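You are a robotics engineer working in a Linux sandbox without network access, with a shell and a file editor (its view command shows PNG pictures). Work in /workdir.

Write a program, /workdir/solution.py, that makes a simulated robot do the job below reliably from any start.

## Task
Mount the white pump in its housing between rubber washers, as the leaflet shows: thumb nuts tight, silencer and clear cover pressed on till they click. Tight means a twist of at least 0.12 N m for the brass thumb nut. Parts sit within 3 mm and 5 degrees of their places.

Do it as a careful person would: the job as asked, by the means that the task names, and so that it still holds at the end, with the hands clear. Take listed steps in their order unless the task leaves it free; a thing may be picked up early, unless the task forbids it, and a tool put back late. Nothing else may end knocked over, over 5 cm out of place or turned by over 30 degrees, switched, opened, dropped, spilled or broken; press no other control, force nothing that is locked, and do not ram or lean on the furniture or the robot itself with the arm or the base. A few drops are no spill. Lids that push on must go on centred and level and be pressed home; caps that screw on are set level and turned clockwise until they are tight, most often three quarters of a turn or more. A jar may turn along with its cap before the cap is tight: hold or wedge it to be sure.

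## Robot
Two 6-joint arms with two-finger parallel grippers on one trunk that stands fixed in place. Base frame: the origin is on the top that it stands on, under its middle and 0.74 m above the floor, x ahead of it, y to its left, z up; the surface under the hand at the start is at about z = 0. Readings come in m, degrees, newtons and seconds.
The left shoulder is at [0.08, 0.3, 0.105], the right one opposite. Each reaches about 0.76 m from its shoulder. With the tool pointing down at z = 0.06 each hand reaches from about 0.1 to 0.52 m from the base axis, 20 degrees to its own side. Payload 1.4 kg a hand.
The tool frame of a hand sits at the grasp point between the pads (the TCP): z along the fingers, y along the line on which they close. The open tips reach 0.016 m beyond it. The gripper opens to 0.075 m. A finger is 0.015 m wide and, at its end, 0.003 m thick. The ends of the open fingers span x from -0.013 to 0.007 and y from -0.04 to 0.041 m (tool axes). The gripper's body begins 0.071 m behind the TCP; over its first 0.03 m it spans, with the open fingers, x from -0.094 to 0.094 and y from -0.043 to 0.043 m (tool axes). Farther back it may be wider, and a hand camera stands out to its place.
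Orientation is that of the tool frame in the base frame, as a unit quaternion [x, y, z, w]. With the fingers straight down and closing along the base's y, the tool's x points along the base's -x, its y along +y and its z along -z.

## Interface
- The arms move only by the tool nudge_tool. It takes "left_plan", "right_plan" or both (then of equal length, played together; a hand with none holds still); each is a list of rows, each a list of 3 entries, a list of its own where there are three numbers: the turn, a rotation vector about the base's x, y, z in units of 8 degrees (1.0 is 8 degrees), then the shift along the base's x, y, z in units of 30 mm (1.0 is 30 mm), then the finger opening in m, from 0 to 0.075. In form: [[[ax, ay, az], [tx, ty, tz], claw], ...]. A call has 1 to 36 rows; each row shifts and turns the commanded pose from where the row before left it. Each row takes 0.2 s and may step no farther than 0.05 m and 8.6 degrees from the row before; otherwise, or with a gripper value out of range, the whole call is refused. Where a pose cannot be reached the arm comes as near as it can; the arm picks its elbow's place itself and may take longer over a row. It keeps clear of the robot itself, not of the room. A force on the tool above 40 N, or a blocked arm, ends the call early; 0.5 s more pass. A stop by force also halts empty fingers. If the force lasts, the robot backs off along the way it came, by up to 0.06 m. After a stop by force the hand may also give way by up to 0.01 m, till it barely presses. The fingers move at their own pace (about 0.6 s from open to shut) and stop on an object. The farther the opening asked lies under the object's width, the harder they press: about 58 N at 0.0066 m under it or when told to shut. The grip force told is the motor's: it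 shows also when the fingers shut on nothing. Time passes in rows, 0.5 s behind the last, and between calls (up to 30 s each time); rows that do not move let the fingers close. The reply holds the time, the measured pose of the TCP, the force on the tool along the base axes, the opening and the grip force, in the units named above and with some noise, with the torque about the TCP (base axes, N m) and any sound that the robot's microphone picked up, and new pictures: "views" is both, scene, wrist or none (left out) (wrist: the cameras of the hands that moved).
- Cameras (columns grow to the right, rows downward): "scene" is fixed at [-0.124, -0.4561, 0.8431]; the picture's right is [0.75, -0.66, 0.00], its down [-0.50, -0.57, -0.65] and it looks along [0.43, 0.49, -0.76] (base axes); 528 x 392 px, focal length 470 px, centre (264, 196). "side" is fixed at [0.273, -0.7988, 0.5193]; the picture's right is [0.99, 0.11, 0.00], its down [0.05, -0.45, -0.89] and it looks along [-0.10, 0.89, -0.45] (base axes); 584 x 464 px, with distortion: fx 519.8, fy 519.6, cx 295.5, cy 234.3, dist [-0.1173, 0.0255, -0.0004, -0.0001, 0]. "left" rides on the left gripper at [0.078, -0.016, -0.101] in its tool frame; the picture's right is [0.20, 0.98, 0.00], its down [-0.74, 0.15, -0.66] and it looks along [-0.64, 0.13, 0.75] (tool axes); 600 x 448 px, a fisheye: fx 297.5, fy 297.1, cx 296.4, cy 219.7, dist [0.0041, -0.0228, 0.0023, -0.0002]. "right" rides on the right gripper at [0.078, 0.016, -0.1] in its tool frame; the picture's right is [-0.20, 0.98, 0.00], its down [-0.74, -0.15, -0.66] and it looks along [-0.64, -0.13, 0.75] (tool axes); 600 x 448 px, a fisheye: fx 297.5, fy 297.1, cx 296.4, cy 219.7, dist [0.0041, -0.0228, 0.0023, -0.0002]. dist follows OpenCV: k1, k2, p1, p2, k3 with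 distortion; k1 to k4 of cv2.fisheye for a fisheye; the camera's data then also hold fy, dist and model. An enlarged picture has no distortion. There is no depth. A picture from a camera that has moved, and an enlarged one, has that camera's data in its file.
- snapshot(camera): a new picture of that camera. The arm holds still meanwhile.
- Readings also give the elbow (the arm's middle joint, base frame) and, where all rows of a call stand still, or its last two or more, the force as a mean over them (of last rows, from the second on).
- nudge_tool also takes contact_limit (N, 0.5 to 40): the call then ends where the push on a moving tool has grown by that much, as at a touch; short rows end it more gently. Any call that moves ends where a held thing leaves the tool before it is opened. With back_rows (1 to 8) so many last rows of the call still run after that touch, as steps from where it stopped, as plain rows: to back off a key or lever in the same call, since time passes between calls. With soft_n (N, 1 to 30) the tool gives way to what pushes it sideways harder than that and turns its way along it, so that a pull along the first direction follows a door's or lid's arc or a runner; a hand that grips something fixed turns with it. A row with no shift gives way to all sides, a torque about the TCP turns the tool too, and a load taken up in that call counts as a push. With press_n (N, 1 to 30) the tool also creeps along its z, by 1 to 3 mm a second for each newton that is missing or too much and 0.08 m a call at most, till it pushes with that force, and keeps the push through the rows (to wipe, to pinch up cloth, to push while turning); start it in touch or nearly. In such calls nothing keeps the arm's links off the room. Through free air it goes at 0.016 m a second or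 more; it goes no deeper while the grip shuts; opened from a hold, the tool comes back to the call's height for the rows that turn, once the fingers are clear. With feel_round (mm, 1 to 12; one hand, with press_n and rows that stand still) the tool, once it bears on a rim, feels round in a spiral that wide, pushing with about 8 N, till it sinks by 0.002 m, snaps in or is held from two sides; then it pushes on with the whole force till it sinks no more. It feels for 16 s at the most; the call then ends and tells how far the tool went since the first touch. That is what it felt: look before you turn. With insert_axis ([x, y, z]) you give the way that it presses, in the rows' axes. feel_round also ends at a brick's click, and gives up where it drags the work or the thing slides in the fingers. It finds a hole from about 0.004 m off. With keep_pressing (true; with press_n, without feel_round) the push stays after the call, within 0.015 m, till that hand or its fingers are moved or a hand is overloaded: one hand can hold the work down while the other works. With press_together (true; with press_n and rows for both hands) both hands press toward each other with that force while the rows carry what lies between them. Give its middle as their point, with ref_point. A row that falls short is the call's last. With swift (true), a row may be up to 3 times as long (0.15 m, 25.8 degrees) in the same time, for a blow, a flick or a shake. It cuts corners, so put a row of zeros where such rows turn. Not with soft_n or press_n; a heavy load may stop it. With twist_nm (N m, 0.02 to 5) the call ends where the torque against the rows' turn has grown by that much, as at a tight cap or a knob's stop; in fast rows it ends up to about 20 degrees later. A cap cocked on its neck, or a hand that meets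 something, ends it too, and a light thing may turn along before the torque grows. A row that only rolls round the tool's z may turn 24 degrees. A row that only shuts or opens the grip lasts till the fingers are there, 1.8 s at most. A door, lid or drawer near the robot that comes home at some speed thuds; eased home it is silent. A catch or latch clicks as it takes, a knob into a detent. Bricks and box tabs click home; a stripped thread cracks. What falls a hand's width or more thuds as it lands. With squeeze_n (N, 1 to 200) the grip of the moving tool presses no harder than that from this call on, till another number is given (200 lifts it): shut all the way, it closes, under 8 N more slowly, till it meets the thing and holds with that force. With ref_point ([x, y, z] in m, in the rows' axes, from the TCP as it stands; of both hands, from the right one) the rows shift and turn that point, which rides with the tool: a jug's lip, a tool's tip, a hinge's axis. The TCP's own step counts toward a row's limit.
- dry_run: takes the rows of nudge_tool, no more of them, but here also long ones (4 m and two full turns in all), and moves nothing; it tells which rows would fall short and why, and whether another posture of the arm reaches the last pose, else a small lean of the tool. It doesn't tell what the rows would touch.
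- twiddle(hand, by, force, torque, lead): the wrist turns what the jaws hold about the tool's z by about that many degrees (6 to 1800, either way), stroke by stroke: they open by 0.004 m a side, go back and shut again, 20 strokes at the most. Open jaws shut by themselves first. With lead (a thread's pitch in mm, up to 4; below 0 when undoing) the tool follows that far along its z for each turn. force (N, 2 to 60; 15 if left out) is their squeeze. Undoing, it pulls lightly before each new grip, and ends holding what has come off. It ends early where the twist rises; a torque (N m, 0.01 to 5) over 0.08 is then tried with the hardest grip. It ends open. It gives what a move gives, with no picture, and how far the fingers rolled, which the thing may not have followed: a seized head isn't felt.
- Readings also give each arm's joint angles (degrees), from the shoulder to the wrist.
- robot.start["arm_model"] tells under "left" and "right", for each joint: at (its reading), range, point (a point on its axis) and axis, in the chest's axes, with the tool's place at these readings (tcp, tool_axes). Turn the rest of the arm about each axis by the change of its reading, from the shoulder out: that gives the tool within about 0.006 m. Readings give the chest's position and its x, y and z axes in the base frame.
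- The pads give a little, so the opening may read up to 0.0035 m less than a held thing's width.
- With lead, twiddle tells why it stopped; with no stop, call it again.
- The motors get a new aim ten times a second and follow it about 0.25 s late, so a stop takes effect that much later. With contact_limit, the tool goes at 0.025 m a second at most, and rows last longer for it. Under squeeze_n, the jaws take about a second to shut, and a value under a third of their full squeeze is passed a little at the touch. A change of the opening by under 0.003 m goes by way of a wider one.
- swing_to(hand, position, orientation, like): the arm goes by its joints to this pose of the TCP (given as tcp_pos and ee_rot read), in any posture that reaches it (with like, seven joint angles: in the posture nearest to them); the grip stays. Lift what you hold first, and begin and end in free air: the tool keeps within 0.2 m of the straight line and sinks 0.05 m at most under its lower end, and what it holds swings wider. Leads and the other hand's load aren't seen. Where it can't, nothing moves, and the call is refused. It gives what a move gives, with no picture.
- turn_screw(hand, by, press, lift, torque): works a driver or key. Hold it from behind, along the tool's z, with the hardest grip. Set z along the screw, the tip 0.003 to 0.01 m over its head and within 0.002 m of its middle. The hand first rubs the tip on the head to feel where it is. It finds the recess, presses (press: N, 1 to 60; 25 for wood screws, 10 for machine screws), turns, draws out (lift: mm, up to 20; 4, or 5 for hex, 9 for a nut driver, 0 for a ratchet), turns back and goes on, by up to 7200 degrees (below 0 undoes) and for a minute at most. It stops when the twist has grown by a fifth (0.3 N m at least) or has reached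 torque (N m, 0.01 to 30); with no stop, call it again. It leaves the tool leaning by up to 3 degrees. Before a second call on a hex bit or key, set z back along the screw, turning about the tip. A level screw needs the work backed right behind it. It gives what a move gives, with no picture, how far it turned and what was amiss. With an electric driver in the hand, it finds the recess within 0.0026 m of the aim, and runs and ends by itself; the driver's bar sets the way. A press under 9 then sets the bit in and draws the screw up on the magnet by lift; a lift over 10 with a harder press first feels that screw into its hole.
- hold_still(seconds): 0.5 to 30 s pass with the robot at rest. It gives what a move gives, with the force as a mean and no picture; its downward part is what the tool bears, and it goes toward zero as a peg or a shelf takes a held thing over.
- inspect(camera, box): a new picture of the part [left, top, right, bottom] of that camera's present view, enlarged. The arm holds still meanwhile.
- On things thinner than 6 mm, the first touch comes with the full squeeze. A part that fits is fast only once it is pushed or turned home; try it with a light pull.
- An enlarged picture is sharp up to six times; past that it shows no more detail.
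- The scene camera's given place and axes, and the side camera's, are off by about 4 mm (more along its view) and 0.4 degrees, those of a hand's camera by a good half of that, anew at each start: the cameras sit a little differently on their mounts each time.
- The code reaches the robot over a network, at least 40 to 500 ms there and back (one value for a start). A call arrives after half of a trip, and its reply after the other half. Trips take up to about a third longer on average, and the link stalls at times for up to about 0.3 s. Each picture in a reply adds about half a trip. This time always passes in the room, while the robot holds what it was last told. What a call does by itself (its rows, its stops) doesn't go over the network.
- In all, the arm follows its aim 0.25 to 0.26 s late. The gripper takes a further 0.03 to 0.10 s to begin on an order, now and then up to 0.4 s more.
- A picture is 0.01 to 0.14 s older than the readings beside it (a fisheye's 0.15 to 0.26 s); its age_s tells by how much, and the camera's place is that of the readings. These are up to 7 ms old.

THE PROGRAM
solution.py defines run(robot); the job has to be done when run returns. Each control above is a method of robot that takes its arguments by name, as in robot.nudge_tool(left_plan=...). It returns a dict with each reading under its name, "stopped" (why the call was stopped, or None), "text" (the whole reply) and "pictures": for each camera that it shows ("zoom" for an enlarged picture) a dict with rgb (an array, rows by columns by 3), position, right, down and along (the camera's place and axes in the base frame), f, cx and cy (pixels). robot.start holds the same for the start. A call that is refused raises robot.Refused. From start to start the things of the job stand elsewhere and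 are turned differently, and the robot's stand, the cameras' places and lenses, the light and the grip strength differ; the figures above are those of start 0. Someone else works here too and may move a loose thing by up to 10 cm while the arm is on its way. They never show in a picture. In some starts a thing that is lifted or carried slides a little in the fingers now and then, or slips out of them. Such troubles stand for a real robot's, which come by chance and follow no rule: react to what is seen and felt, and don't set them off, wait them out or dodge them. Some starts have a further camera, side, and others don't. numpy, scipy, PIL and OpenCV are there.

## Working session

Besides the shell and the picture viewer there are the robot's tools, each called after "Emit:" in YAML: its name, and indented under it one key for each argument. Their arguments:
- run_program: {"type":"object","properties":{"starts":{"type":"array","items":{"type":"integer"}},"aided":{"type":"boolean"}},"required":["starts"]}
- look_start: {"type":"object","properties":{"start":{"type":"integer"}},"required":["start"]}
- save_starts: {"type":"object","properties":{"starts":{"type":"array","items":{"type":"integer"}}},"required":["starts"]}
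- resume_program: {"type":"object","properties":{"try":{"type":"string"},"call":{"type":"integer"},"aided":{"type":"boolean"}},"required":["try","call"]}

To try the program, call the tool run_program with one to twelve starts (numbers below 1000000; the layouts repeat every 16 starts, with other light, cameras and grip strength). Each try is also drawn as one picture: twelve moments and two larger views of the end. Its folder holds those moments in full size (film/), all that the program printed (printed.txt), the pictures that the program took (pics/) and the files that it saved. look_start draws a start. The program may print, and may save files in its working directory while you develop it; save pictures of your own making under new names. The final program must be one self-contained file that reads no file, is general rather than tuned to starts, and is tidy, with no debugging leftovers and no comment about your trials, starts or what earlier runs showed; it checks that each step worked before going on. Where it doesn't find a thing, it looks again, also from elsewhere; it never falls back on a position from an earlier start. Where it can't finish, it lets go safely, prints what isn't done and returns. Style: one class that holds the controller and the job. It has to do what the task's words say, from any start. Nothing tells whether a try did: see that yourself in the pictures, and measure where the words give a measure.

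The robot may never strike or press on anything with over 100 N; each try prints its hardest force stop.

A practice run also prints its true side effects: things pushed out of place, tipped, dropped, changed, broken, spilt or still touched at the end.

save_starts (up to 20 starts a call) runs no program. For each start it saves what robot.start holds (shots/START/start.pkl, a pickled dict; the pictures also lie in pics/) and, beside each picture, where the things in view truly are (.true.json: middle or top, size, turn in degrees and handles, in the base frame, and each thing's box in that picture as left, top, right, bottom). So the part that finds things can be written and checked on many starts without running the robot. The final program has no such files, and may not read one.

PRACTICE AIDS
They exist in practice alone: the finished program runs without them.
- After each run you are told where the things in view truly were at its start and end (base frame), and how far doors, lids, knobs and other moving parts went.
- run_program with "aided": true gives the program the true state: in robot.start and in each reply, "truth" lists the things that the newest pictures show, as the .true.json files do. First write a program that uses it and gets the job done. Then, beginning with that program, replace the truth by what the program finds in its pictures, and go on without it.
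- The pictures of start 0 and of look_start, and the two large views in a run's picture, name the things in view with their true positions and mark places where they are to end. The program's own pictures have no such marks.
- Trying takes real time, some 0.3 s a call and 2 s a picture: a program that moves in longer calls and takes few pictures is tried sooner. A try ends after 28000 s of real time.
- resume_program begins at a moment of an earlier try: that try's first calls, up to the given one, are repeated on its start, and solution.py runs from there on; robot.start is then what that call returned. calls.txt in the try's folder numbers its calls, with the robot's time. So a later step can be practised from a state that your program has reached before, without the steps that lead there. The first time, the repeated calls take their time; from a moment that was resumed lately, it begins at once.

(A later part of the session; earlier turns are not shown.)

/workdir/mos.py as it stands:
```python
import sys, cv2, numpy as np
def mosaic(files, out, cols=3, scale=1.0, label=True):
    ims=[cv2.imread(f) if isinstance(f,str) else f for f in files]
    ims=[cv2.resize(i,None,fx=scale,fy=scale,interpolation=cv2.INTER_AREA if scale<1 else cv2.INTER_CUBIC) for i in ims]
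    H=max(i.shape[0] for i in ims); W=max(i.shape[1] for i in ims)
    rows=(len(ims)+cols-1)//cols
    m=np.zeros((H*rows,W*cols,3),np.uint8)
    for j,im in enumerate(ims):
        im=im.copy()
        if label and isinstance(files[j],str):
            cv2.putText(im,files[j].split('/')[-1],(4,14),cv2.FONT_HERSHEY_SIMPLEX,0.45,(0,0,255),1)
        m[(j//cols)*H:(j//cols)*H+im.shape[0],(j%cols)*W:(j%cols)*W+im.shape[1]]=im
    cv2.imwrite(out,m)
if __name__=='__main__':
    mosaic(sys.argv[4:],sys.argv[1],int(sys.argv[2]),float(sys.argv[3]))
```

Emit:
run_program:
  starts: [0]

```text
start 0: the program ran to its end; ended at 847 s after 446 calls; force stops 0; side effects: none; picture: runs/018_start0/film.png
truly, at the start (base frame, m): thick rubber washer middle [0.292, 0.201, 0.01], turned -112.0 degrees; thick rubber washer middle [0.276, 0.162, 0.01], turned -112.0 degrees; thick rubber washer middle [0.26, 0.123, 0.01], turned -112.0 degrees; thick rubber washer middle [0.331, 0.185, 0.01], turned -112.0 degrees; thick rubber washer middle [0.314, 0.146, 0.01], turned -112.0 degrees; thick rubber washer middle [0.298, 0.107, 0.01], turned -112.0 degrees; white pump middle [0.443, 0.236, 0.012], turned -65.0 degrees; brass thumb nut middle [0.148, -0.051, 0.006], turned -119.0 degrees; brass thumb nut middle [0.189, -0.22, 0.006], turned -72.0 degrees; brass thumb nut middle [0.172, -0.174, 0.006], turned -70.0 degrees; blue silencer middle [0.148, -0.232, 0.008], turned -144.0 degrees; clear pump cover middle [0.377, -0.216, 0.036], turned 46.0 degrees; yellow washer carrier middle [0.295, 0.154, 0.006], turned -112.0 degrees; black pump housing middle [0.32, -0.02, 0.056], turned -90.0 degrees; leaflet middle [0.614, -0.02, 0.133], turned -90.0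 degrees
truly, at the end (base frame, m): thick rubber washer middle [0.298, -0.057, 0.075], turned -40.0 degrees; thick rubber washer middle [0.362, -0.02, 0.075], turned -126.0 degrees; thick rubber washer middle [0.298, 0.018, 0.063], turned -122.0 degrees; thick rubber washer middle [0.298, 0.017, 0.075], turned -139.0 degrees; thick rubber washer middle [0.299, -0.057, 0.063], turned -31.0 degrees; white pump middle [0.314, -0.029, 0.08], turned 150.0 degrees; brass thumb nut middle [0.35, -0.047, 0.049], turned 29.0 degrees; brass thumb nut middle [0.298, 0.017, 0.09], turned -104.0 degrees; brass thumb nut middle [0.363, -0.02, 0.09], turned -60.0 degrees; blue silencer middle [0.148, -0.232, 0.008], turned -144.0 degrees; clear pump cover middle [0.377, -0.216, 0.036], turned 46.0 degrees; yellow washer carrier middle [0.294, 0.154, 0.006], turned -113.0 degrees; black pump housing middle [0.32, -0.02, 0.056], turned -90.0 degrees
9.9 160.2] 90 zooms 0 lacking {'nut': 1}
#403   nut 0.06/1.00 x3 warm 3.51 L57 at [316.  208.9  -0.3] moved [-2.   6.9 -0.3]mm [ 0.1  0.1 -0. ]deg s
#404   nut 0.12/1.00 x3 warm 2.93 L65 at [316.7  84.3   0.5] moved [0.7 0.3 0.5]mm [ 0.  -0.1  0. ]deg s
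#405   nut 0.06/1.00 x3 warm 3.25 L64 at [332.4 201.9   0.3] moved [-3.6  9.9  0.3]mm [ 0.1 -0.  -0. ]deg s
#405 LOOK left [348.6 193.8 160.1] -110 zooms 3 lacking {'nut': 1}
#408   nut 0.06/1.00 x3 warm 1.59 L121 at [300.6 103.4   0.7] moved [-5.4  1.4  0.7]mm [ 0.  0. -0.]deg s
#408 LOOK left [145.5 150.6 160.1] -16 zooms 1 lacking {'nut': 1}
#411 LOOK right [ 370.4 -301.   160.7] -45 zooms 0 lacking {'nut': 1}
#413 LOOK right [ 284.9 -217.2  159.5] -70 zooms 0 lacking {'nut': 1}
#415 LOOK right [ 405.7 -425.7  160.1] -21 zooms 0 lacking {'nut': 1}
#418 LOOK left [301.9 302.1 159.5] 45 zooms 0 lacking {'nut': 1}
#421   nut 0.10/1.00 x3 warm 1.81 L105 at [317.1  80.9   0.3] moved [-2.9 -3.1  0.3]mm [ 0.1  0.  -0. ]deg s
#422   nut 0.05/0.84 x3 warm 1.61 L120 at [320.5  94.9  -0.2] moved [-9.5 -7.1 -0.2]mm [-0.   0.1  0. ]deg s
#423   nut 0.12/0.98 x3 warm 2.39 L73 at [344.9 181.2  -1. ] moved [-13.1   1.2  -1. ]mm [ 0.2 -0.1  0. ]deg s
#424   nut 0.05/1.00 x3 warm 1.24 L117 at [332.4 121.8   0.1] moved [-3.6 -0.2  0.1]mm [-0. -0.  0.]deg s
#424 LOOK left [406.5 172.7 161.1] -20 zooms 4 lacking {'nut': 1}
#427   nut 0.08/0.61 x3 warm 2.27 L88 at [292.8 129.3  -0.1] moved [ 0.8 11.3 -0.1]mm [-0.  -0.1  0. ]deg s
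#428   nut 0.09/1.00 x3 warm 1.29 L128 at [241.7 111.2  -0.8] moved [ 1.7  7.2 -0.8]mm [ 0.1  0.  -0. ]deg s
#428 LOOK left [343.8  61.6 157.2] -85 zooms 2 lacking {'nut': 1}
#431 LOOK left [352.2 406.4 160. ] 64 zooms 0 lacking {'nut': 1}
#434 LOOK right [ 298.5 -498.7  160.1] -85 zooms 0 lacking {'nut': 1}
#437 LOOK right [ 350.5 -407.7  158.8] 69 zooms 0 lacking {'nut': 1}
#440   nut 0.20/1.00 x3 warm 1.28 L82 at [369.  104.8  -3.4] moved [ -5.  -11.2  -3.4]mm [ 0.2 -0.   0. ]deg s
#440 LOOK right [ 349.6 -196.   161.5] 110 zooms 1 lacking {'nut': 1}
#442 LOOK right [ 115.8 -602.9  161.1] -79 zooms 0 lacking {'nut': 1}
#445   nut 0.10/1.00 x3 warm 2.64 L86 at [300.2 187.3   0.4] moved [-1.8  1.3  0.4]mm [0. 0. 0.]deg s
#445 LOOK right [341.5 -63.9 158.8] 85 zooms 1 lacking {'nut': 1}
Stopped: no nut is found. Not done: mount a nut, tighten a nut, tighten a nut, tighten a nut, mount a silencer, mount a cover.
#445 STATE == 13 take the hands clear t=840 real=1220
calls 447 pics 198 real 1224 cpu 82
```

```bash
cd /workdir; cat > lg.sh <<'E'
#!/bin/bash
# lg.sh RUN [pattern]: the main lines of a run's log
grep -E "${2:-STATE|GRIP|SINK|SEEN|LINED|stopped|TEXT|^[a-zA-Z]|FAILED}" /workdir/runs/$1*/printed.txt | cut -c1-${W:-170}
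E
chmod +x lg.sh; ./lg.sh 018 | head -120
```

```text
#0 STATE == 0 calibrate the right camera t=0 real=0
#1 STATE == 1 calibrate the left camera t=0 real=3
#2 STATE == 2 find the housing t=0 real=5
#23 STATE == 3 find the parts t=49 real=71
#44 STATE == 4 mount a washer t=68 real=126
#44 GRIP washer [308.5  99.9   6.5] right yaw 133 tilt 2 dry runs 0
#66 LINED x9 [ 0.1 -0.5 -2.2]mm [-0.4  0.2  0.1]deg
#67 SINK to 78.9: z 86.2 [ 0.6 -0.3 27.4]mm [ 0.3 -0.6  0. ]deg strain [-0.4  0.4 -7.3] F [2.3, 2.2, 2.9] w 0.0169 
#68 SINK to 56.8: z 58.0 [ 0.  -0.2 -0.8]mm [ 0.3 -0.4  0.1]deg strain [-0.3  0.6 -8.5] F [4.4, 3.4, 3.9] w 0.0169 
#72 SEEN washer 0.0 [46, 193]
#72 STATE == 5 mount a washer t=127 real=208
#72 GRIP washer [269.6 116.7   6.2] left yaw -41 tilt 0 dry runs 0
#87 LINED x4 [ 0.2  0.2 -0.9]mm [ 0.2  0.1 -0.1]deg
#88 SINK to 78.9: z 75.6 [-0.4 -0.2 16.8]mm [ 0.3  0.4 -0.1]deg strain [0.3 0.2 3.3] F [2.2, -3.2, 0.4] w 0.0173 
#89 SINK to 56.8: z 58.5 [-0.2 -0.3 -0.3]mm [-0.   0.1 -0. ]deg strain [0.4 0.6 1.5] F [3.1, -2.3, 2.7] w 0.0173 
#93 SEEN washer 0.0 [45, 204]
#93 STATE == 6 mount a washer t=166 real=262
#93 GRIP washer [325.4 138.4   6.3] left yaw -31 tilt 0 dry runs 0
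#111 LINED x9 [ 0.5 -0.6  1.1]mm [-0.1 -0.1 -0.2]deg
#112 SINK to 78.9: z 78.1 [-0.   1.  19.3]mm [0.2 0.2 0.3]deg strain [-0.  -0.9  0.8] F [2.7, -3.8, 0.7] w 0.0178 
#113 SINK to 56.8: z 59.0 [0.4 0.2 0.2]mm [-0.2 -0.1  0.3]deg strain [-0.4 -1.1 -1.4] F [2.7, -2.6, 3.2] w 0.0178 
#117 SEEN washer 0.0 [30, 75]
#117 STATE == 7 mount a pump t=205 real=320
#117 GRIP pump [444.9 221.8   0.3] left yaw -11 tilt 0 dry runs 0
#135 LINED x8 [-0.2  0.3  0.1]mm [-0.  -0.1 -0.1]deg
#136 SINK to 78.9: z 79.0 [-0.5 -0.6 11.2]mm [-0.1 -0.1 -0.1]deg strain [ 0.5  0.6 -0.1] F [2.7, -1.9, 0.4] w 0.0347 
#137 SINK to 65.8: z 68.9 [-0.5 -1.   1.1]mm [-0.2 -0.1 -0.1]deg strain [ 1.   1.5 -3.3] F [1.6, -3.6, 1.6] w 0.0347 
#141 SEEN pump 1.5 []
#141 STATE == 8 mount a washer t=249 real=382
#141 GRIP washer [286.4 155.2   5.8] left yaw -33 tilt 10 dry runs 0
#163 LINED x13 [-0.4 -0.2  2. ]mm [-0.1 -0.1 -0.1]deg
#164 SINK to 78.9: z 84.9 [ 0.  -0.6 14.7]mm [-0.3 -0.4  0.1]deg strain [ 0.1  0.5 -6. ] F [1.7, -1.7, 2.4] w 0.0178 
#165 SINK to 68.2: z 70.0 [ 0.3 -0.5 -0.2]mm [ 0.  -0.1 -0. ]deg strain [-0.1  1.  -7.8] F [2.0, -2.4, 4.4] w 0.0178 
#169 SEEN washer 0.0 [38, 226]
#169 STATE == 9 mount a washer t=297 real=457
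#169 GRIP washer [341.2 175.9   7.9] left yaw -24 tilt 0 dry runs 0
#181 LINED x3 [ 0.   0.1 -0.2]mm [0.1 0.1 0.1]deg
#182 SINK to 78.9: z 77.9 [ 0.3 -0.5  7.7]mm [0.2 0.2 0.2]deg strain [-0.3  0.6  1. ] F [0.8, -1.1, 1.1] w 0.0181 
#183 SINK to 68.2: z 70.9 [ 0.6 -0.7  0.7]mm [-0. -0. -0.]deg strain [-1.   1.3 -1.7] F [1.6, -2.6, 3.4] w 0.0181 
#187 SEEN washer 0.0 [45, 192]
#187 STATE == 10 mount a washer t=327 real=502
#187 GRIP washer [302.6 192.9   6.5] left yaw -24 tilt 0 dry runs 0
#200 LINED x4 [ 0.5 -0.2 -0.5]mm [ 0.1  0.1 -0. ]deg
#201 SINK to 78.9: z 76.4 [-0.5  0.2  6.2]mm [ 0.4  0.4 -0. ]deg strain [ 0.4 -0.1  2.5] F [5.1, -5.4, 2.4] w 0.0181 
#202 SINK to 68.2: z 70.5 [-0.8 -0.1  0.3]mm [ 0.1  0.1 -0. ]deg strain [ 1.2 -0.   0.2] F [3.5, -4.9, 3.1] w 0.0181 
#206 SEEN washer 0.0 [35, 86]
#206 STATE == 11 mount a nut t=360 real=556
#206 GRIP nut [154.2 -55.1   2.3] right yaw 69 tilt 2 dry runs 0
#225 LINED x8 [-0.5  0.3 -0.7]mm [-0.   0.1  0.1]deg
#226 SINK to 78.9: z 86.4 [-0.9 -0.3  7.2]mm [ 0.3 -0.3  0.2]deg strain [ 1.   0.3 -7.5] F [3.9, 2.6, 4.6] w 0.0168 
#230 SEEN nut inf []
#232 SEEN nut inf []
#234 SEEN nut inf []
#236 SEEN nut inf []
mount a nut: the nut is not seen on its seat
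  #237 TEXT right hand would fall short: row 10 (row 10: the arm would meet the robot's body; short by 0.009 m and 0.0 degrees; no clear posture reaches the last 
  #239 TEXT right hand would fall short: row 10 (row 10: the arm would meet the robot's body; short by 0.02 m and 0.0 degrees; no clear posture reaches the last p
  #240 TEXT right hand would fall short: row 10 (row 10: the arm would meet the robot's body; short by 0.03 m and 0.0 degrees; no clear posture reaches the last p
#241 GRIP nut [ 176.  -178.9    2. ] right yaw 31 tilt 4 dry runs 5
#254 LINED x4 [-0.3 -0.3 -0.5]mm [0.  0.4 0.3]deg
#255 SINK to 78.9: z 82.8 [1.2 1.2 3.6]mm [ 0.5 -0.3  0.1]deg strain [-1.2 -1.  -3.9] F [3.3, 2.4, 3.0] w 0.0166 
#259 SEEN nut 3.9 []
#259 STATE == 12 mount a nut t=449 real=707
  #260 TEXT right hand would fall short: row 9 (row 9: the arm would meet the robot's body; short by 0.038 m and 0.0 degrees; no clear posture reaches the last po
  #262 TEXT right hand would fall short: row 9 (row 9: the arm would meet the robot's body; short by 0.044 m and 0.0 degrees; no clear posture reaches the last po
#263 GRIP nut [ 192.  -224.2    2.7] right yaw 15 tilt 2 dry runs 4
mount a nut: the nut is not where it was
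#344 GRIP nut [ 182.8 -134.5    1.2] right yaw 53 tilt 0 dry runs 1
#358 LINED x4 [ 0.4  0.1 -0.4]mm [-0.1  0.1 -0.2]deg
#359 SINK to 78.9: z 83.3 [1.1 0.5 4.1]mm [ 0.3 -0.3 -0.2]deg strain [-1.  -0.4 -4.4] F [3.0, 2.8, 2.7] w 0.0168 
#363 SEEN nut 6.3 []
#363 STATE == 13 mount a nut t=668 real=986
Stopped: no nut is found. Not done: mount a nut, tighten a nut, tighten a nut, tighten a nut, mount a silencer, mount a cover.
#445 STATE == 13 take the hands clear t=840 real=1220
calls 447 pics 198 real 1224 cpu 82
```

View /workdir/runs/018_start0/film.png

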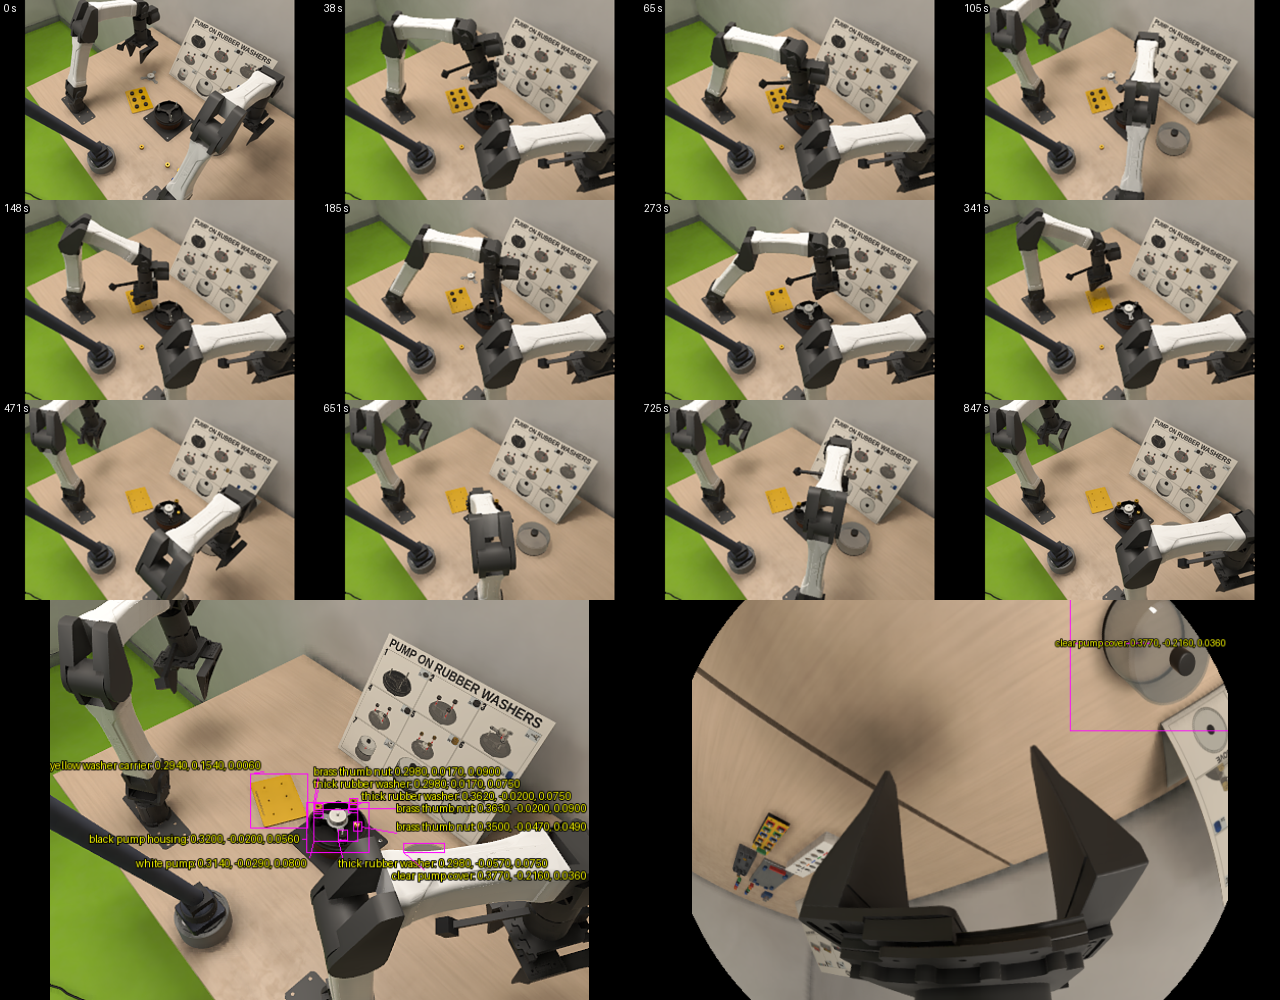

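```bash
cd /workdir; awk '/^#206 STATE/,/^#237/' runs/018*/printed.txt | cut -c1-170; f=runs/018_start0/fit; ls $f | awk '$0>"0206" && $0<"0240"' | tr '\n' ' '; python mos.py tmp/m.png 5 0.75 $(ls $f/* | awk -F/ '$4>"0206" && $4<"0233"')
```

```text
#206 STATE == 11 mount a nut t=360 real=556
#206 GRIP nut [154.2 -55.1   2.3] right yaw 69 tilt 2 dry runs 0
#209   nut 0.67/1.00 x3 warm 1.43 L45 at [152.7 -52.    0.4] moved [-1.5  3.1 -1.9]mm [0.2 0.  0. ]deg s
#210 settle x1 [ 0.6  0.6 -0.6]mm [-0.1  0.1  0.1]deg
#211   nut 0.60/1.00 x3 warm 1.55 L34 at [151.5 -52.1   1.3] moved [-1.2 -0.1  0.9]mm [-0.5  1.  -0. ]deg s
#213 settle x2 [-0.2 -0.2 -0.9]mm [-0.1  0.   0.3]deg
#216   nut 0.65/0.73 warm 1.51 L28 at [151.3 -51.7  27.4] moved [ 1.1  2.1 -1.1]mm [ 0.5 -0.4  0. ]deg 
#216   nut 0.65/0.73 x3 warm 1.49 L27 at [151.5 -51.4  27. ] moved [ 1.2  2.3 -1.5]mm [ 0.5 -0.6  0.1]deg s
#216 HELD w 0.0168 [-2.2 -0.3 18.8]mm [ 1.1  1.3 69.2]deg
#218 housing right 0.79/0.73 [ 0.1 -1.4 -0.2]mm [ 0.4  0.  -0.1]deg 
#218   nut 0.69/0.66 warm 1.61 L32 at [370.7 -24.2 109.4] moved [ 0.1  0.  -0. ]mm [ 0. -0. -0.]deg 
#218   nut 0.68/0.67 x3 warm 1.61 L32 at [371.4 -24.3 108.7] moved [ 0.7 -0.  -0.7]mm [-0.2 -0.5  0. ]deg s
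#220 settle x2 [0.4 0.3 0.3]mm [-0.1 -0.  -0. ]deg
#221 housing right 0.80/0.68 [ 0.9 -0.2 -0. ]mm [ 0.1 -0.1 -0.1]deg 
#221   nut 0.61/0.66 warm 1.55 L33 at [370.8 -25.6  92.5] moved [ 0. -0. -0.]mm [ 0. -0. -0.]deg 
#221   nut 0.64/0.67 x3 warm 1.56 L34 at [372.4 -25.7  90.8] moved [ 1.6 -0.2 -1.7]mm [-0.3 -1.1  0.1]deg s
#224 settle x3 [-0.1  0.3 -0.8]mm [-0.  -0.   0.1]deg
#225 housing right 0.80/0.69 [-0.1  0.1 -0.1]mm [ 0.  0. -0.]deg 
#225   nut 0.65/0.66 warm 1.59 L32 at [369.4 -25.3  91.7] moved [-0.   0.1 -0. ]mm [-0. -0.  0.]deg 
#225   nut 0.64/0.66 warm 1.51 L33 at [370.2 -25.3  90.8] moved [ 0.8  0.1 -0.9]mm [ 0.  -0.8  0. ]deg s
#225 LINED x8 [-0.5  0.3 -0.7]mm [-0.   0.1  0.1]deg
#226 SINK to 78.9: z 86.4 [-0.9 -0.3  7.2]mm [ 0.3 -0.3  0.2]deg strain [ 1.   0.3 -7.5] F [3.9, 2.6, 4.6] w 0.0168 
#230 housing right 0.78/0.73 [-0.7 -0.  -0. ]mm [-0.1 -0.   0.1]deg 
#230   nut 0.57/1.00 warm 0.20 L45 at [368.7 -25.8  70.5] moved [ -1.2  -0.1 -10.7]mm [-1.5 -3.3 -0. ]deg 
#230 SEEN nut inf []
#232 housing right 0.79/0.66 [ 0.6 -0.7  0. ]mm [0.2 0.  0.1]deg 
#232   nut 0.56/1.00 warm 0.18 L51 at [368.6 -26.4  70.4] moved [ -1.2  -0.7 -10.8]mm [-0.2 -1.8 -0. ]deg 
#232 SEEN nut inf []
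#234 housing right 0.80/0.79 [1.  0.1 0.2]mm [-0.1  0.2 -0.1]deg 
#234   nut 0.63/1.00 warm 0.16 L44 at [369.  -27.4  70.8] moved [ -0.6  -1.2 -10.4]mm [ 1.8 -1.1  0. ]deg 
#234 SEEN nut inf []
#236 housing right 0.80/0.63 [ 0.4 -1.  -0.1]mm [0.1 0.  0. ]deg 
#236   nut 0.19/1.00 warm 0.31 L164 at [369.1 -25.8  78. ] moved [-0.7  0.2 -3.2]mm [-0.3  0.1 -0. ]deg 
#236 SEEN nut inf []
mount a nut: the nut is not seen on its seat
  #237 TEXT right hand would fall short: row 10 (row 10: the arm would meet the robot's body; short by 0.009 m and 0.0 degrees; no clear posture reaches the last 
  #239 TEXT right hand would fall short: row 10 (row 10: the arm would meet the robot's body; short by 0.02 m and 0.0 degrees; no clear posture reaches the last p
  #240 TEXT right hand would fall short: row 10 (row 10: the arm would meet the robot's body; short by 0.03 m and 0.0 degrees; no clear posture reaches the last p
#241 GRIP nut [ 176.  -178.9    2. ] right yaw 31 tilt 4 dry runs 5
#243   nut 0.66/1.00 x3 warm 1.43 L62 at [ 176.3 -176.8    1.8] moved [ 0.3  2.1 -0.2]mm [-0.7  0.4  0. ]deg s
#244 settle x1 [ 1.1  1.4 -0.5]mm [0.3 0.  0.1]deg
#245   nut 0.48/1.00 x3 warm 1.50 L37 at [ 176.9 -176.3    1.1] moved [ 0.6  0.4 -0.7]mm [-0.7  0.1  0. ]deg s
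#246 settle x1 [ 0.1  0.6 -0.4]mm [0.  0.2 0.1]deg
#249   nut 0.52/0.71 warm 1.53 L33 at [ 177.2 -176.1   28.3] moved [ 1.3  0.5 -0.7]mm [ 0.4 -0.2 -0.1]deg 
#249   nut 0.55/0.72 x3 warm 1.56 L31 at [ 177.6 -175.9   27.8] moved [ 1.7  0.6 -1.2]mm [ 0.4 -0.5 -0. ]deg s
#249 HELD w 0.0166 [-0.8 -0.3 18.8]mm [ 1.6  3.8 31.3]deg
#251 housing right 0.82/0.77 [ 1.1  0.2 -0.3]mm [-0.   0.2  0.1]deg 
#251   nut 0.69/0.65 warm 1.52 L35 at [369.2 -26.4 106. ] moved [ 0.1  0.1 -0. ]mm [-0.  0. -0.]deg 
#251   nut 0.71/0.65 x3 warm 1.50 L35 at [369.7 -25.8 105.1] moved [ 0.6  0.7 -0.9]mm [ 0.4  0.5 -0.3]deg s
#253 settle x2 [ 0.5  0.4 -0.4]mm [0.  0.2 0.3]deg
#254 housing right 0.81/0.73 [-0.2 -0.4 -0.1]mm [-0.   0.1 -0. ]deg 
#254   nut 0.64/0.64 warm 1.48 L32 at [369.3 -26.8  91.9] moved [-0.1  0.  -0. ]mm [ 0. -0.  0.]deg 
#254   nut 0.66/0.65 x3 warm 1.56 L31 at [370.  -26.3  90.9] moved [ 0.7  0.5 -1. ]mm [ 0.2 -0.2 -0. ]deg s
#254 LINED x4 [-0.3 -0.3 -0.5]mm [0.  0.4 0.3]deg
#255 SINK to 78.9: z 82.8 [1.2 1.2 3.6]mm [ 0.5 -0.3  0.1]deg strain [-1.2 -1.  -3.9] F [3.3, 2.4, 3.0] w 0.0166 
#259 housing right 0.76/0.65 [-0.3 -0.4  0.2]mm [ 0.2 -0.3 -0. ]deg 
#259   nut 0.60/1.00 warm 1.45 L58 at [370.3 -26.   83.1] moved [0.4 0.  1.9]mm [ 0.2  0.2 -0. ]deg 
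#259 SEEN nut 3.9 []
#259 STATE == 12 mount a nut t=449 real=707
  #260 TEXT right hand would fall short: row 9 (row 9: the arm would meet the robot's body; short by 0.038 m and 0.0 degrees; no clear posture reaches the last po
  #262 TEXT right hand would fall short: row 9 (row 9: the arm would meet the robot's body; short by 0.044 m and 0.0 degrees; no clear posture reaches the last po
#263 GRIP nut [ 192.  -224.2    2.7] right yaw 15 tilt 2 dry runs 4
#265   nut 0.08/1.00 x3 warm 0.34 L108 at [ 192.8 -232.7    2.7] moved [ 0.8 -8.5  0. ]mm [ 0.1 -0.1 -0. ]deg s
mount a nut: the nut is not where it was
#268   nut 0.72/1.00 x3 warm 1.38 L83 at [ 182.8 -134.5    1.2] moved [-1.2  1.5  1.2]mm [-0.3  0.4  0. ]deg s
#269   nut 0.06/1.00 x3 warm 1.52 L130 at [316.5 136.4   0.4] moved [-7.5 -3.6  0.4]mm [ 0.1 -0.  -0. ]deg s
#270   nut 0.13/1.00 x3 warm 1.51 L132 at [270.9 159.4  -0.1] moved [-11.1   1.4  -0.1]mm [-0.1 -0.2  0. ]deg s
#271   nut 0.11/1.00 x3 warm 1.54 L127 at [338.9 191.1  -0.6] moved [ 0.9 11.1 -0.6]mm [-0.   0.1 -0. ]deg s
#272   nut 0.15/1.00 x3 warm 1.52 L131 at [311.1 201.7   0.6] moved [11.1  5.7  0.6]mm [-0.1 -0.1 -0. ]deg s
#273   nut 0.10/1.00 x3 warm 1.50 L136 at [266.6 108.5  -3.9] moved [  0.6 -11.5  -3.9]mm [-0. -0. -0.]deg s
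#273 LOOK right [181.9 -93.2 157.7] 15 zooms 6 lacking {'nut': 1}
#275 LOOK right [ 230.5 -298.5  160.3] 0 zooms 0 lacking {'nut': 1}
#277 LOOK right [ 219.1 -241.7  160.1] 65 zooms 0 lacking {'nut': 1}
#280   nut 0.14/1.00 x3 warm 2.52 L89 at [333.2 114.7  -8.7] moved [ 9.2 -9.3 -8.7]mm [ 0.1 -0.  -0. ]deg s
#280 LOOK right [ 405.9 -174.4  161.3] 20 zooms 1 lacking {'nut': 1}
#282 LOOK right [ 286.6 -382.3  159.2] -110 zooms 0 lacking {'nut': 1}
#286   nut 0.05/1.00 x3 warm 2.56 L92 at [319.5 160.   -0.5] moved [ 7.5 -6.  -0.5]mm [-0. -0.  0.]deg s
#286 LOOK right [341.7 -63.7 159.7] 84 zooms 1 lacking {'nut': 1}
#288 LOOK right [ 286.3 -380.2  159.4] -19 zooms 0 lacking {'nut': 1}
#290 LOOK right [244.7  19.7 161. ] 150 zooms 0 lacking {'nut': 1}
#293 LOOK right [342.1 -61.6 157.7] -50 zooms 0 lacking {'nut': 1}
#295 LOOK right [ 299.5 -499.5  159. ] -85 zooms 0 lacking {'nut': 1}
#299   nut 0.13/1.00 x3 warm 3.60 L61 at [310.3  90.    0.3] moved [ 2.3 -2.   0.3]mm [-0.1 -0.2  0. ]deg s
#299 LOOK left [301.5 301.5 160.3] -90 zooms 1 lacking {'nut': 1}
#302   nut 0.14/1.00 x3 warm 2.07 L88 at [274.3 189.5  -1.5] moved [-11.7   3.5  -1.5]mm [ 0.3 -0.1  0. ]deg s
#303   nut 0.05/1.00 x3 warm 1.04 L139 at [326.4 111.1  -0.1] moved [ 6.4  9.1 -0.1]mm [ 0.  0. -0.]deg s
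#304   nut 0.06/1.00 x3 warm 2.81 L60 at [336.2 199.2   0.1] moved [8.2 9.2 0.1]mm [-0.  0. -0.]deg s
#304 LOOK left [349.5 193.9 159.9] 25 zooms 3 lacking {'nut': 1}
#307 LOOK right [ 407.1 -426.3  161.1] -20 zooms 0 lacking {'nut': 1}
#310   nut 0.76/1.00 x3 warm 1.23 L96 at [ 183.9 -143.     0.4] moved [-4.1 11.   0.4]mm [-0.8 -0.1 -0. ]deg s
#310 LOOK right [ 351.4 -407.5  157.5] 70 zooms 1 lacking {'nut': 1}
#313   nut 0.21/1.00 x3 warm 1.29 L85 at [375.6 105.1  -2.8] moved [  1.6 -10.9  -2.8]mm [0.2 0.  0. ]deg s
#313 LOOK right [ 350.3 -193.6  160.4] 110 zooms 1 lacking {'nut': 1}
#316   nut 0.07/1.00 x3 warm 1.54 L124 at [324.8 133.3  -0.9] moved [  0.8 -10.7  -0.9]mm [-0.  -0.1 -0. ]deg s
#317   nut 0.10/1.00 x3 warm 1.53 L134 at [311.7 205.5  -0.3] moved [11.7  5.5 -0.3]mm [ 0. -0. -0.]deg s
#317 LOOK right [214.8 -31.6 161.3] 60 zooms 2 lacking {'nut': 1}
#321   nut 0.07/1.00 x3 warm 3.52 L58 at [328.6 205.5  -0.3] moved [ 4.6 11.5 -0.3]mm [ 0.1 -0.1 -0. ]deg s
#322   nut 0.77/1.00 x3 warm 1.24 L63 at [ 181.4 -128.1    0.3] moved [ -2.6 -14.1   0.3]mm [ 0.9 -0.2  0. ]deg s
#322 LOOK left [349.8 193.2 161. ] -65 zooms 2 lacking {'nut': 1}
#324 LOOK left [221.  241.8 159.7] 25 zooms 0 lacking {'nut': 1}
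#327   nut 0.16/1.00 x3 warm 0.03 L258 at [297.2 218.2   0.1] moved [-12.8  -1.8   0.1]mm [-0.1  0.3  0. ]deg s
#327 LOOK left [297.3 298.4 159. ] 90 zooms 1 lacking {'nut': 1}
#331   nut 0.06/0.75 x3 warm 2.25 L87 at [290.6 128.8   0.2] moved [-1.4  6.8  0.2]mm [-0.  0.  0.]deg s
#332   nut 0.05/1.00 x3 warm 1.92 L90 at [310.   81.6  -0.1] moved [ 8.  -2.4 -0.1]mm [ 0.  0. -0.]deg s
#332 LOOK left [344.   65.6 161.3] -85 zooms 2 lacking {'nut': 1}
#335 LOOK right [ 145.8 -449.3  160.6] -150 zooms 0 lacking {'nut': 1}
#337 LOOK right [ 368.4 -298.1  160.6] -46 zooms 0 lacking {'nut': 1}
#339 LOOK right [ 344.3 -537.2  160.8] -85 zooms 0 lacking {'nut': 1}
#342   nut 0.19/1.00 x3 warm 1.52 L131 at [250.7 101.7   0.5] moved [4.7 5.7 0.5]mm [-0.   0.1 -0. ]deg s
#343   nut 0.80/1.00 x3 warm 1.25 L140 at [ 185.  -140.2    0.5] moved [-9.   7.8  0.5]mm [-0.8 -0.4 -0. ]deg s
#343 LOOK right [ 370.  -300.8  157.4] 45 zooms 2 lacking {'nut': 1}
#344 GRIP nut [ 182.8 -134.5    1.2] right yaw 53 tilt 0 dry runs 1
#346   nut 0.67/1.00 x3 warm 1.49 L47 at [ 183.1 -134.2    1.6] moved [0.2 0.4 0.4]mm [-0.3  0.2  0. ]deg s
#347 settle x1 [ 1.   1.5 -0.8]mm [ 0.1 -0.3  0.2]deg
#348   nut 0.63/1.00 x3 warm 1.53 L28 at [ 183.3 -133.7    0.8] moved [ 0.2  0.5 -0.8]mm [ 0.2 -0.1 -0. ]deg s
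#350 settle x2 [ 0.6  0.3 -1.1]mm [-0.1 -0.1 -0. ]deg
#353   nut 0.58/0.73 warm 1.53 L25 at [ 183.5 -134.8   27.3] moved [ 1.1  1.  -0.7]mm [ 0.1 -1.   0. ]deg 
#353   nut 0.60/0.74 x3 warm 1.50 L25 at [ 183.9 -134.4   26.7] moved [ 1.5  1.4 -1.4]mm [ 0.3 -1.2  0. ]deg s
#353 HELD w 0.0169 [-1.2 -0.3 18.1]mm [ 0.4 -0.5 53.5]deg
#355 housing right 0.78/0.69 [ 0.2 -0.2 -0.3]mm [-0.2  0.   0. ]deg 
#355   nut 0.62/0.66 warm 1.43 L28 at [305.7  13.7 108.1] moved [0.1 0.1 0. ]mm [-0.  0.  0.]deg 
#355   nut 0.65/0.68 x3 warm 1.49 L27 at [306.5  13.5 107. ] moved [ 0.8 -0.1 -1.1]mm [-1.2  1.4  0.1]deg s
#357 settle x2 [ 0.4  0.  -0.7]mm [-0.2  0.  -0.2]deg
#358 housing right 0.76/0.69 [0.3 0.4 0.2]mm [0.  0.1 0. ]deg 
#358   nut 0.65/0.67 warm 1.48 L32 at [306.3  12.2  92. ] moved [ 0.  -0.1 -0. ]mm [ 0. -0.  0.]deg 
#358   nut 0.64/0.67 x3 warm 1.40 L33 at [306.4  12.2  92. ] moved [ 0.2 -0.1 -0. ]mm [ 0.2 -0.9 -0. ]deg s
#358 LINED x4 [ 0.4  0.1 -0.4]mm [-0.1  0.1 -0.2]deg
#359 SINK to 78.9: z 83.3 [1.1 0.5 4.1]mm [ 0.3 -0.3 -0.2]deg strain [-1.  -0.4 -4.4] F [3.0, 2.8, 2.7] w 0.0168 
#363 housing right 0.73/0.82 [ 0.4 -0.1 -0.5]mm [-0.2  0.1 -0.1]deg 
#363   nut 0.73/1.00 warm 1.41 L49 at [305.6  11.9  85.5] moved [-0.2 -0.   4.3]mm [ 0.5 -0.6  0. ]deg 
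#363 SEEN nut 6.3 []
#363 STATE == 13 mount a nut t=668 real=986
#366   nut 0.07/0.84 x3 warm 1.53 L127 at [324.3 133.5  -1.6] moved [ 0.3 -6.5 -1.6]mm [-0.  0.  0.]deg s
#367   nut 0.11/1.00 x3 warm 1.50 L139 at [299.9 208.3   0.2] moved [-0.1 12.3  0.2]mm [ 0.  0. -0.]deg s
#368   nut 0.07/1.00 x3 warm 1.53 L137 at [330.2 180.1   0.9] moved [-9.8  2.1  0.9]mm [ 0.1  0.  -0. ]deg s
#369   nut 0.09/1.00 x3 warm 1.48 L139 at [264.9 114.5   0.6] moved [-1.1 -3.5  0.6]mm [ 0.1 -0.2  0. ]deg s
#369 LOOK right [179.8 -93.5 163.2] 15 zooms 4 lacking {'nut': 1}
#372   nut 0.18/0.89 x3 warm 1.81 L121 at [366.2 179.1  -0.6] moved [-3.8 -0.9 -0.6]mm [-0.3 -0.3 -0. ]deg s
#373   nut 0.18/1.00 x3 warm 1.94 L111 at [257.3 129.2   0.9] moved [ 1.3 13.2  0.9]mm [ 0.1 -0.3  0. ]deg s
#374   nut 0.17/0.88 x3 warm 1.80 L118 at [365.5 172.9   3.7] moved [ 1.5 12.9  3.7]mm [-0.3 -0.2  0. ]deg s
#374 LOOK right [ 296.4 -101.7  158.8] 130 zooms 3 lacking {'nut': 1}
#377   nut 0.19/1.00 x3 warm 1.28 L98 at [446.3  37.9   1.2] moved [-9.7 -2.1  1.2]mm [-0.4 -0.  -0. ]deg s
#377 LOOK right [297.6 -98.8 161.3] 41 zooms 1 lacking {'nut': 1}
#380   nut 0.20/1.00 x3 warm 2.15 L105 at [242.5 111.6   0.8] moved [-1.5  5.6  0.8]mm [-0.1  0.2 -0. ]deg s
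#381   nut 0.14/1.00 x3 warm 1.39 L146 at [348.2 179.1  -1.1] moved [ 8.2  3.1 -1.1]mm [ 0.  -0.1  0. ]deg s
#382   nut 0.13/1.00 x3 warm 1.49 L138 at [310.4  90.7  -4.6] moved [ 4.4 -7.3 -4.6]mm [-0.  -0.1  0. ]deg s
#383   nut 0.16/1.00 x3 warm 1.50 L119 at [309.  195.7  -0.8] moved [ 7.   3.7 -0.8]mm [ 0.1 -0.2  0. ]deg s
#384   nut 0.10/1.00 x3 warm 1.49 L130 at [316.2 128.    0. ] moved [-5.8 -6.   0. ]mm [-0.1  0.2  0. ]deg s
#385   nut 0.11/1.00 x3 warm 1.63 L129 at [281.9 143.    0.1] moved [-2.1 -9.   0.1]mm [-0.2  0.1  0. ]deg s
#385 LOOK right [ 220.4 -242.6  160.7] 20 zooms 6 lacking {'nut': 1}
#387 LOOK right [246.7  19.7 159.5] 149 zooms 0 lacking {'nut': 1}
#390 LOOK right [ 351.3 -405.5  158.2] -64 zooms 0 lacking {'nut': 1}
#392 LOOK right [ 369.4 -301.3  160.7] -1 zooms 0 lacking {'nut': 1}
#394 LOOK right [342.4 -61.9 160.5] -50 zooms 0 lacking {'nut': 1}
#396 LOOK right [ 343.2 -537.1  159.7] -86 zooms 0 lacking {'nut': 1}
#399 LOOK left [302.2 299.9 160.2] 90 zooms 0 lacking {'nut': 1}
#403   nut 0.06/1.00 x3 warm 3.51 L57 at [316.  208.9  -0.3] moved [-2.   6.9 -0.3]mm [ 0.1  0.1 -0. ]deg s
#404   nut 0.12/1.00 x3 warm 2.93 L65 at [316.7  84.3   0.5] moved [0.7 0.3 0.5]mm [ 0.  -0.1  0. ]deg s
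#405   nut 0.06/1.00 x3 warm 3.25 L64 at [332.4 201.9   0.3] moved [-3.6  9.9  0.3]mm [ 0.1 -0.  -0. ]deg s
#405 LOOK left [348.6 193.8 160.1] -110 zooms 3 lacking {'nut': 1}
#408   nut 0.06/1.00 x3 warm 1.59 L121 at [300.6 103.4   0.7] moved [-5.4  1.4  0.7]mm [ 0.  0. -0.]deg s
#408 LOOK left [145.5 150.6 160.1] -16 zooms 1 lacking {'nut': 1}
#411 LOOK right [ 370.4 -301.   160.7] -45 zooms 0 lacking {'nut': 1}
#413 LOOK right [ 284.9 -217.2  159.5] -70 zooms 0 lacking {'nut': 1}
#415 LOOK right [ 405.7 -425.7  160.1] -21 zooms 0 lacking {'nut': 1}
#418 LOOK left [301.9 302.1 159.5] 45 zooms 0 lacking {'nut': 1}
#421   nut 0.10/1.00 x3 warm 1.81 L105 at [317.1  80.9   0.3] moved [-2.9 -3.1  0.3]mm [ 0.1  0.  -0. ]deg s
#422   nut 0.05/0.84 x3 warm 1.61 L120 at [320.5  94.9  -0.2] moved [-9.5 -7.1 -0.2]mm [-0.   0.1  0. ]deg s
#423   nut 0.12/0.98 x3 warm 2.39 L73 at [344.9 181.2  -1. ] moved [-13.1   1.2  -1. ]mm [ 0.2 -0.1  0. ]deg s
#424   nut 0.05/1.00 x3 warm 1.24 L117 at [332.4 121.8   0.1] moved [-3.6 -0.2  0.1]mm [-0. -0.  0.]deg s
#424 LOOK left [406.5 172.7 161.1] -20 zooms 4 lacking {'nut': 1}
#427   nut 0.08/0.61 x3 warm 2.27 L88 at [292.8 129.3  -0.1] moved [ 0.8 11.3 -0.1]mm [-0.  -0.1  0. ]deg s
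#428   nut 0.09/1.00 x3 warm 1.29 L128 at [241.7 111.2  -0.8] moved [ 1.7  7.2 -0.8]mm [ 0.1  0.  -0. ]deg s
#428 LOOK left [343.8  61.6 157.2] -85 zooms 2 lacking {'nut': 1}
#431 LOOK left [352.2 406.4 160. ] 64 zooms 0 lacking {'nut': 1}
#434 LOOK right [ 298.5 -498.7  160.1] -85 zooms 0 lacking {'nut': 1}
#437 LOOK right [ 350.5 -407.7  158.8] 69 zooms 0 lacking {'nut': 1}
#440   nut 0.20/1.00 x3 warm 1.28 L82 at [369.  104.8  -3.4] moved [ -5.  -11.2  -3.4]mm [ 0.2 -0.   0. ]deg s
#440 LOOK right [ 349.6 -196.   161.5] 110 zooms 1 lacking {'nut': 1}
#442 LOOK right [ 115.8 -602.9  161.1] -79 zooms 0 lacking {'nut': 1}
#445   nut 0.10/1.00 x3 warm 2.64 L86 at [300.2 187.3   0.4] moved [-1.8  1.3  0.4]mm [0. 0. 0.]deg s
#445 LOOK right [341.5 -63.9 158.8] 85 zooms 1 lacking {'nut': 1}
Stopped: no nut is found. Not done: mount a nut, tighten a nut, tighten a nut, tighten a nut, mount a silencer, mount a cover.
#445 STATE == 13 take the hands clear t=840 real=1220
calls 447 pics 198 real 1224 cpu 82
0206_housing.jpg 0209_nut_s.jpg 0211_nut_s.jpg 0216_nut.jpg 0216_nut_s.jpg 0218_housing.jpg 0218_nut.jpg 0218_nut_s.jpg 0221_housing.jpg 0221_nut.jpg 0221_nut_s.jpg 0225_housing.jpg 0225_nut.jpg 0225_nut_s.jpg 0230_housing.jpg 0230_nut.jpg 0232_housing.jpg 0232_nut.jpg 0234_housing.jpg 0234_nut.jpg 0236_housing.jpg 0236_nut.jpg 
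```

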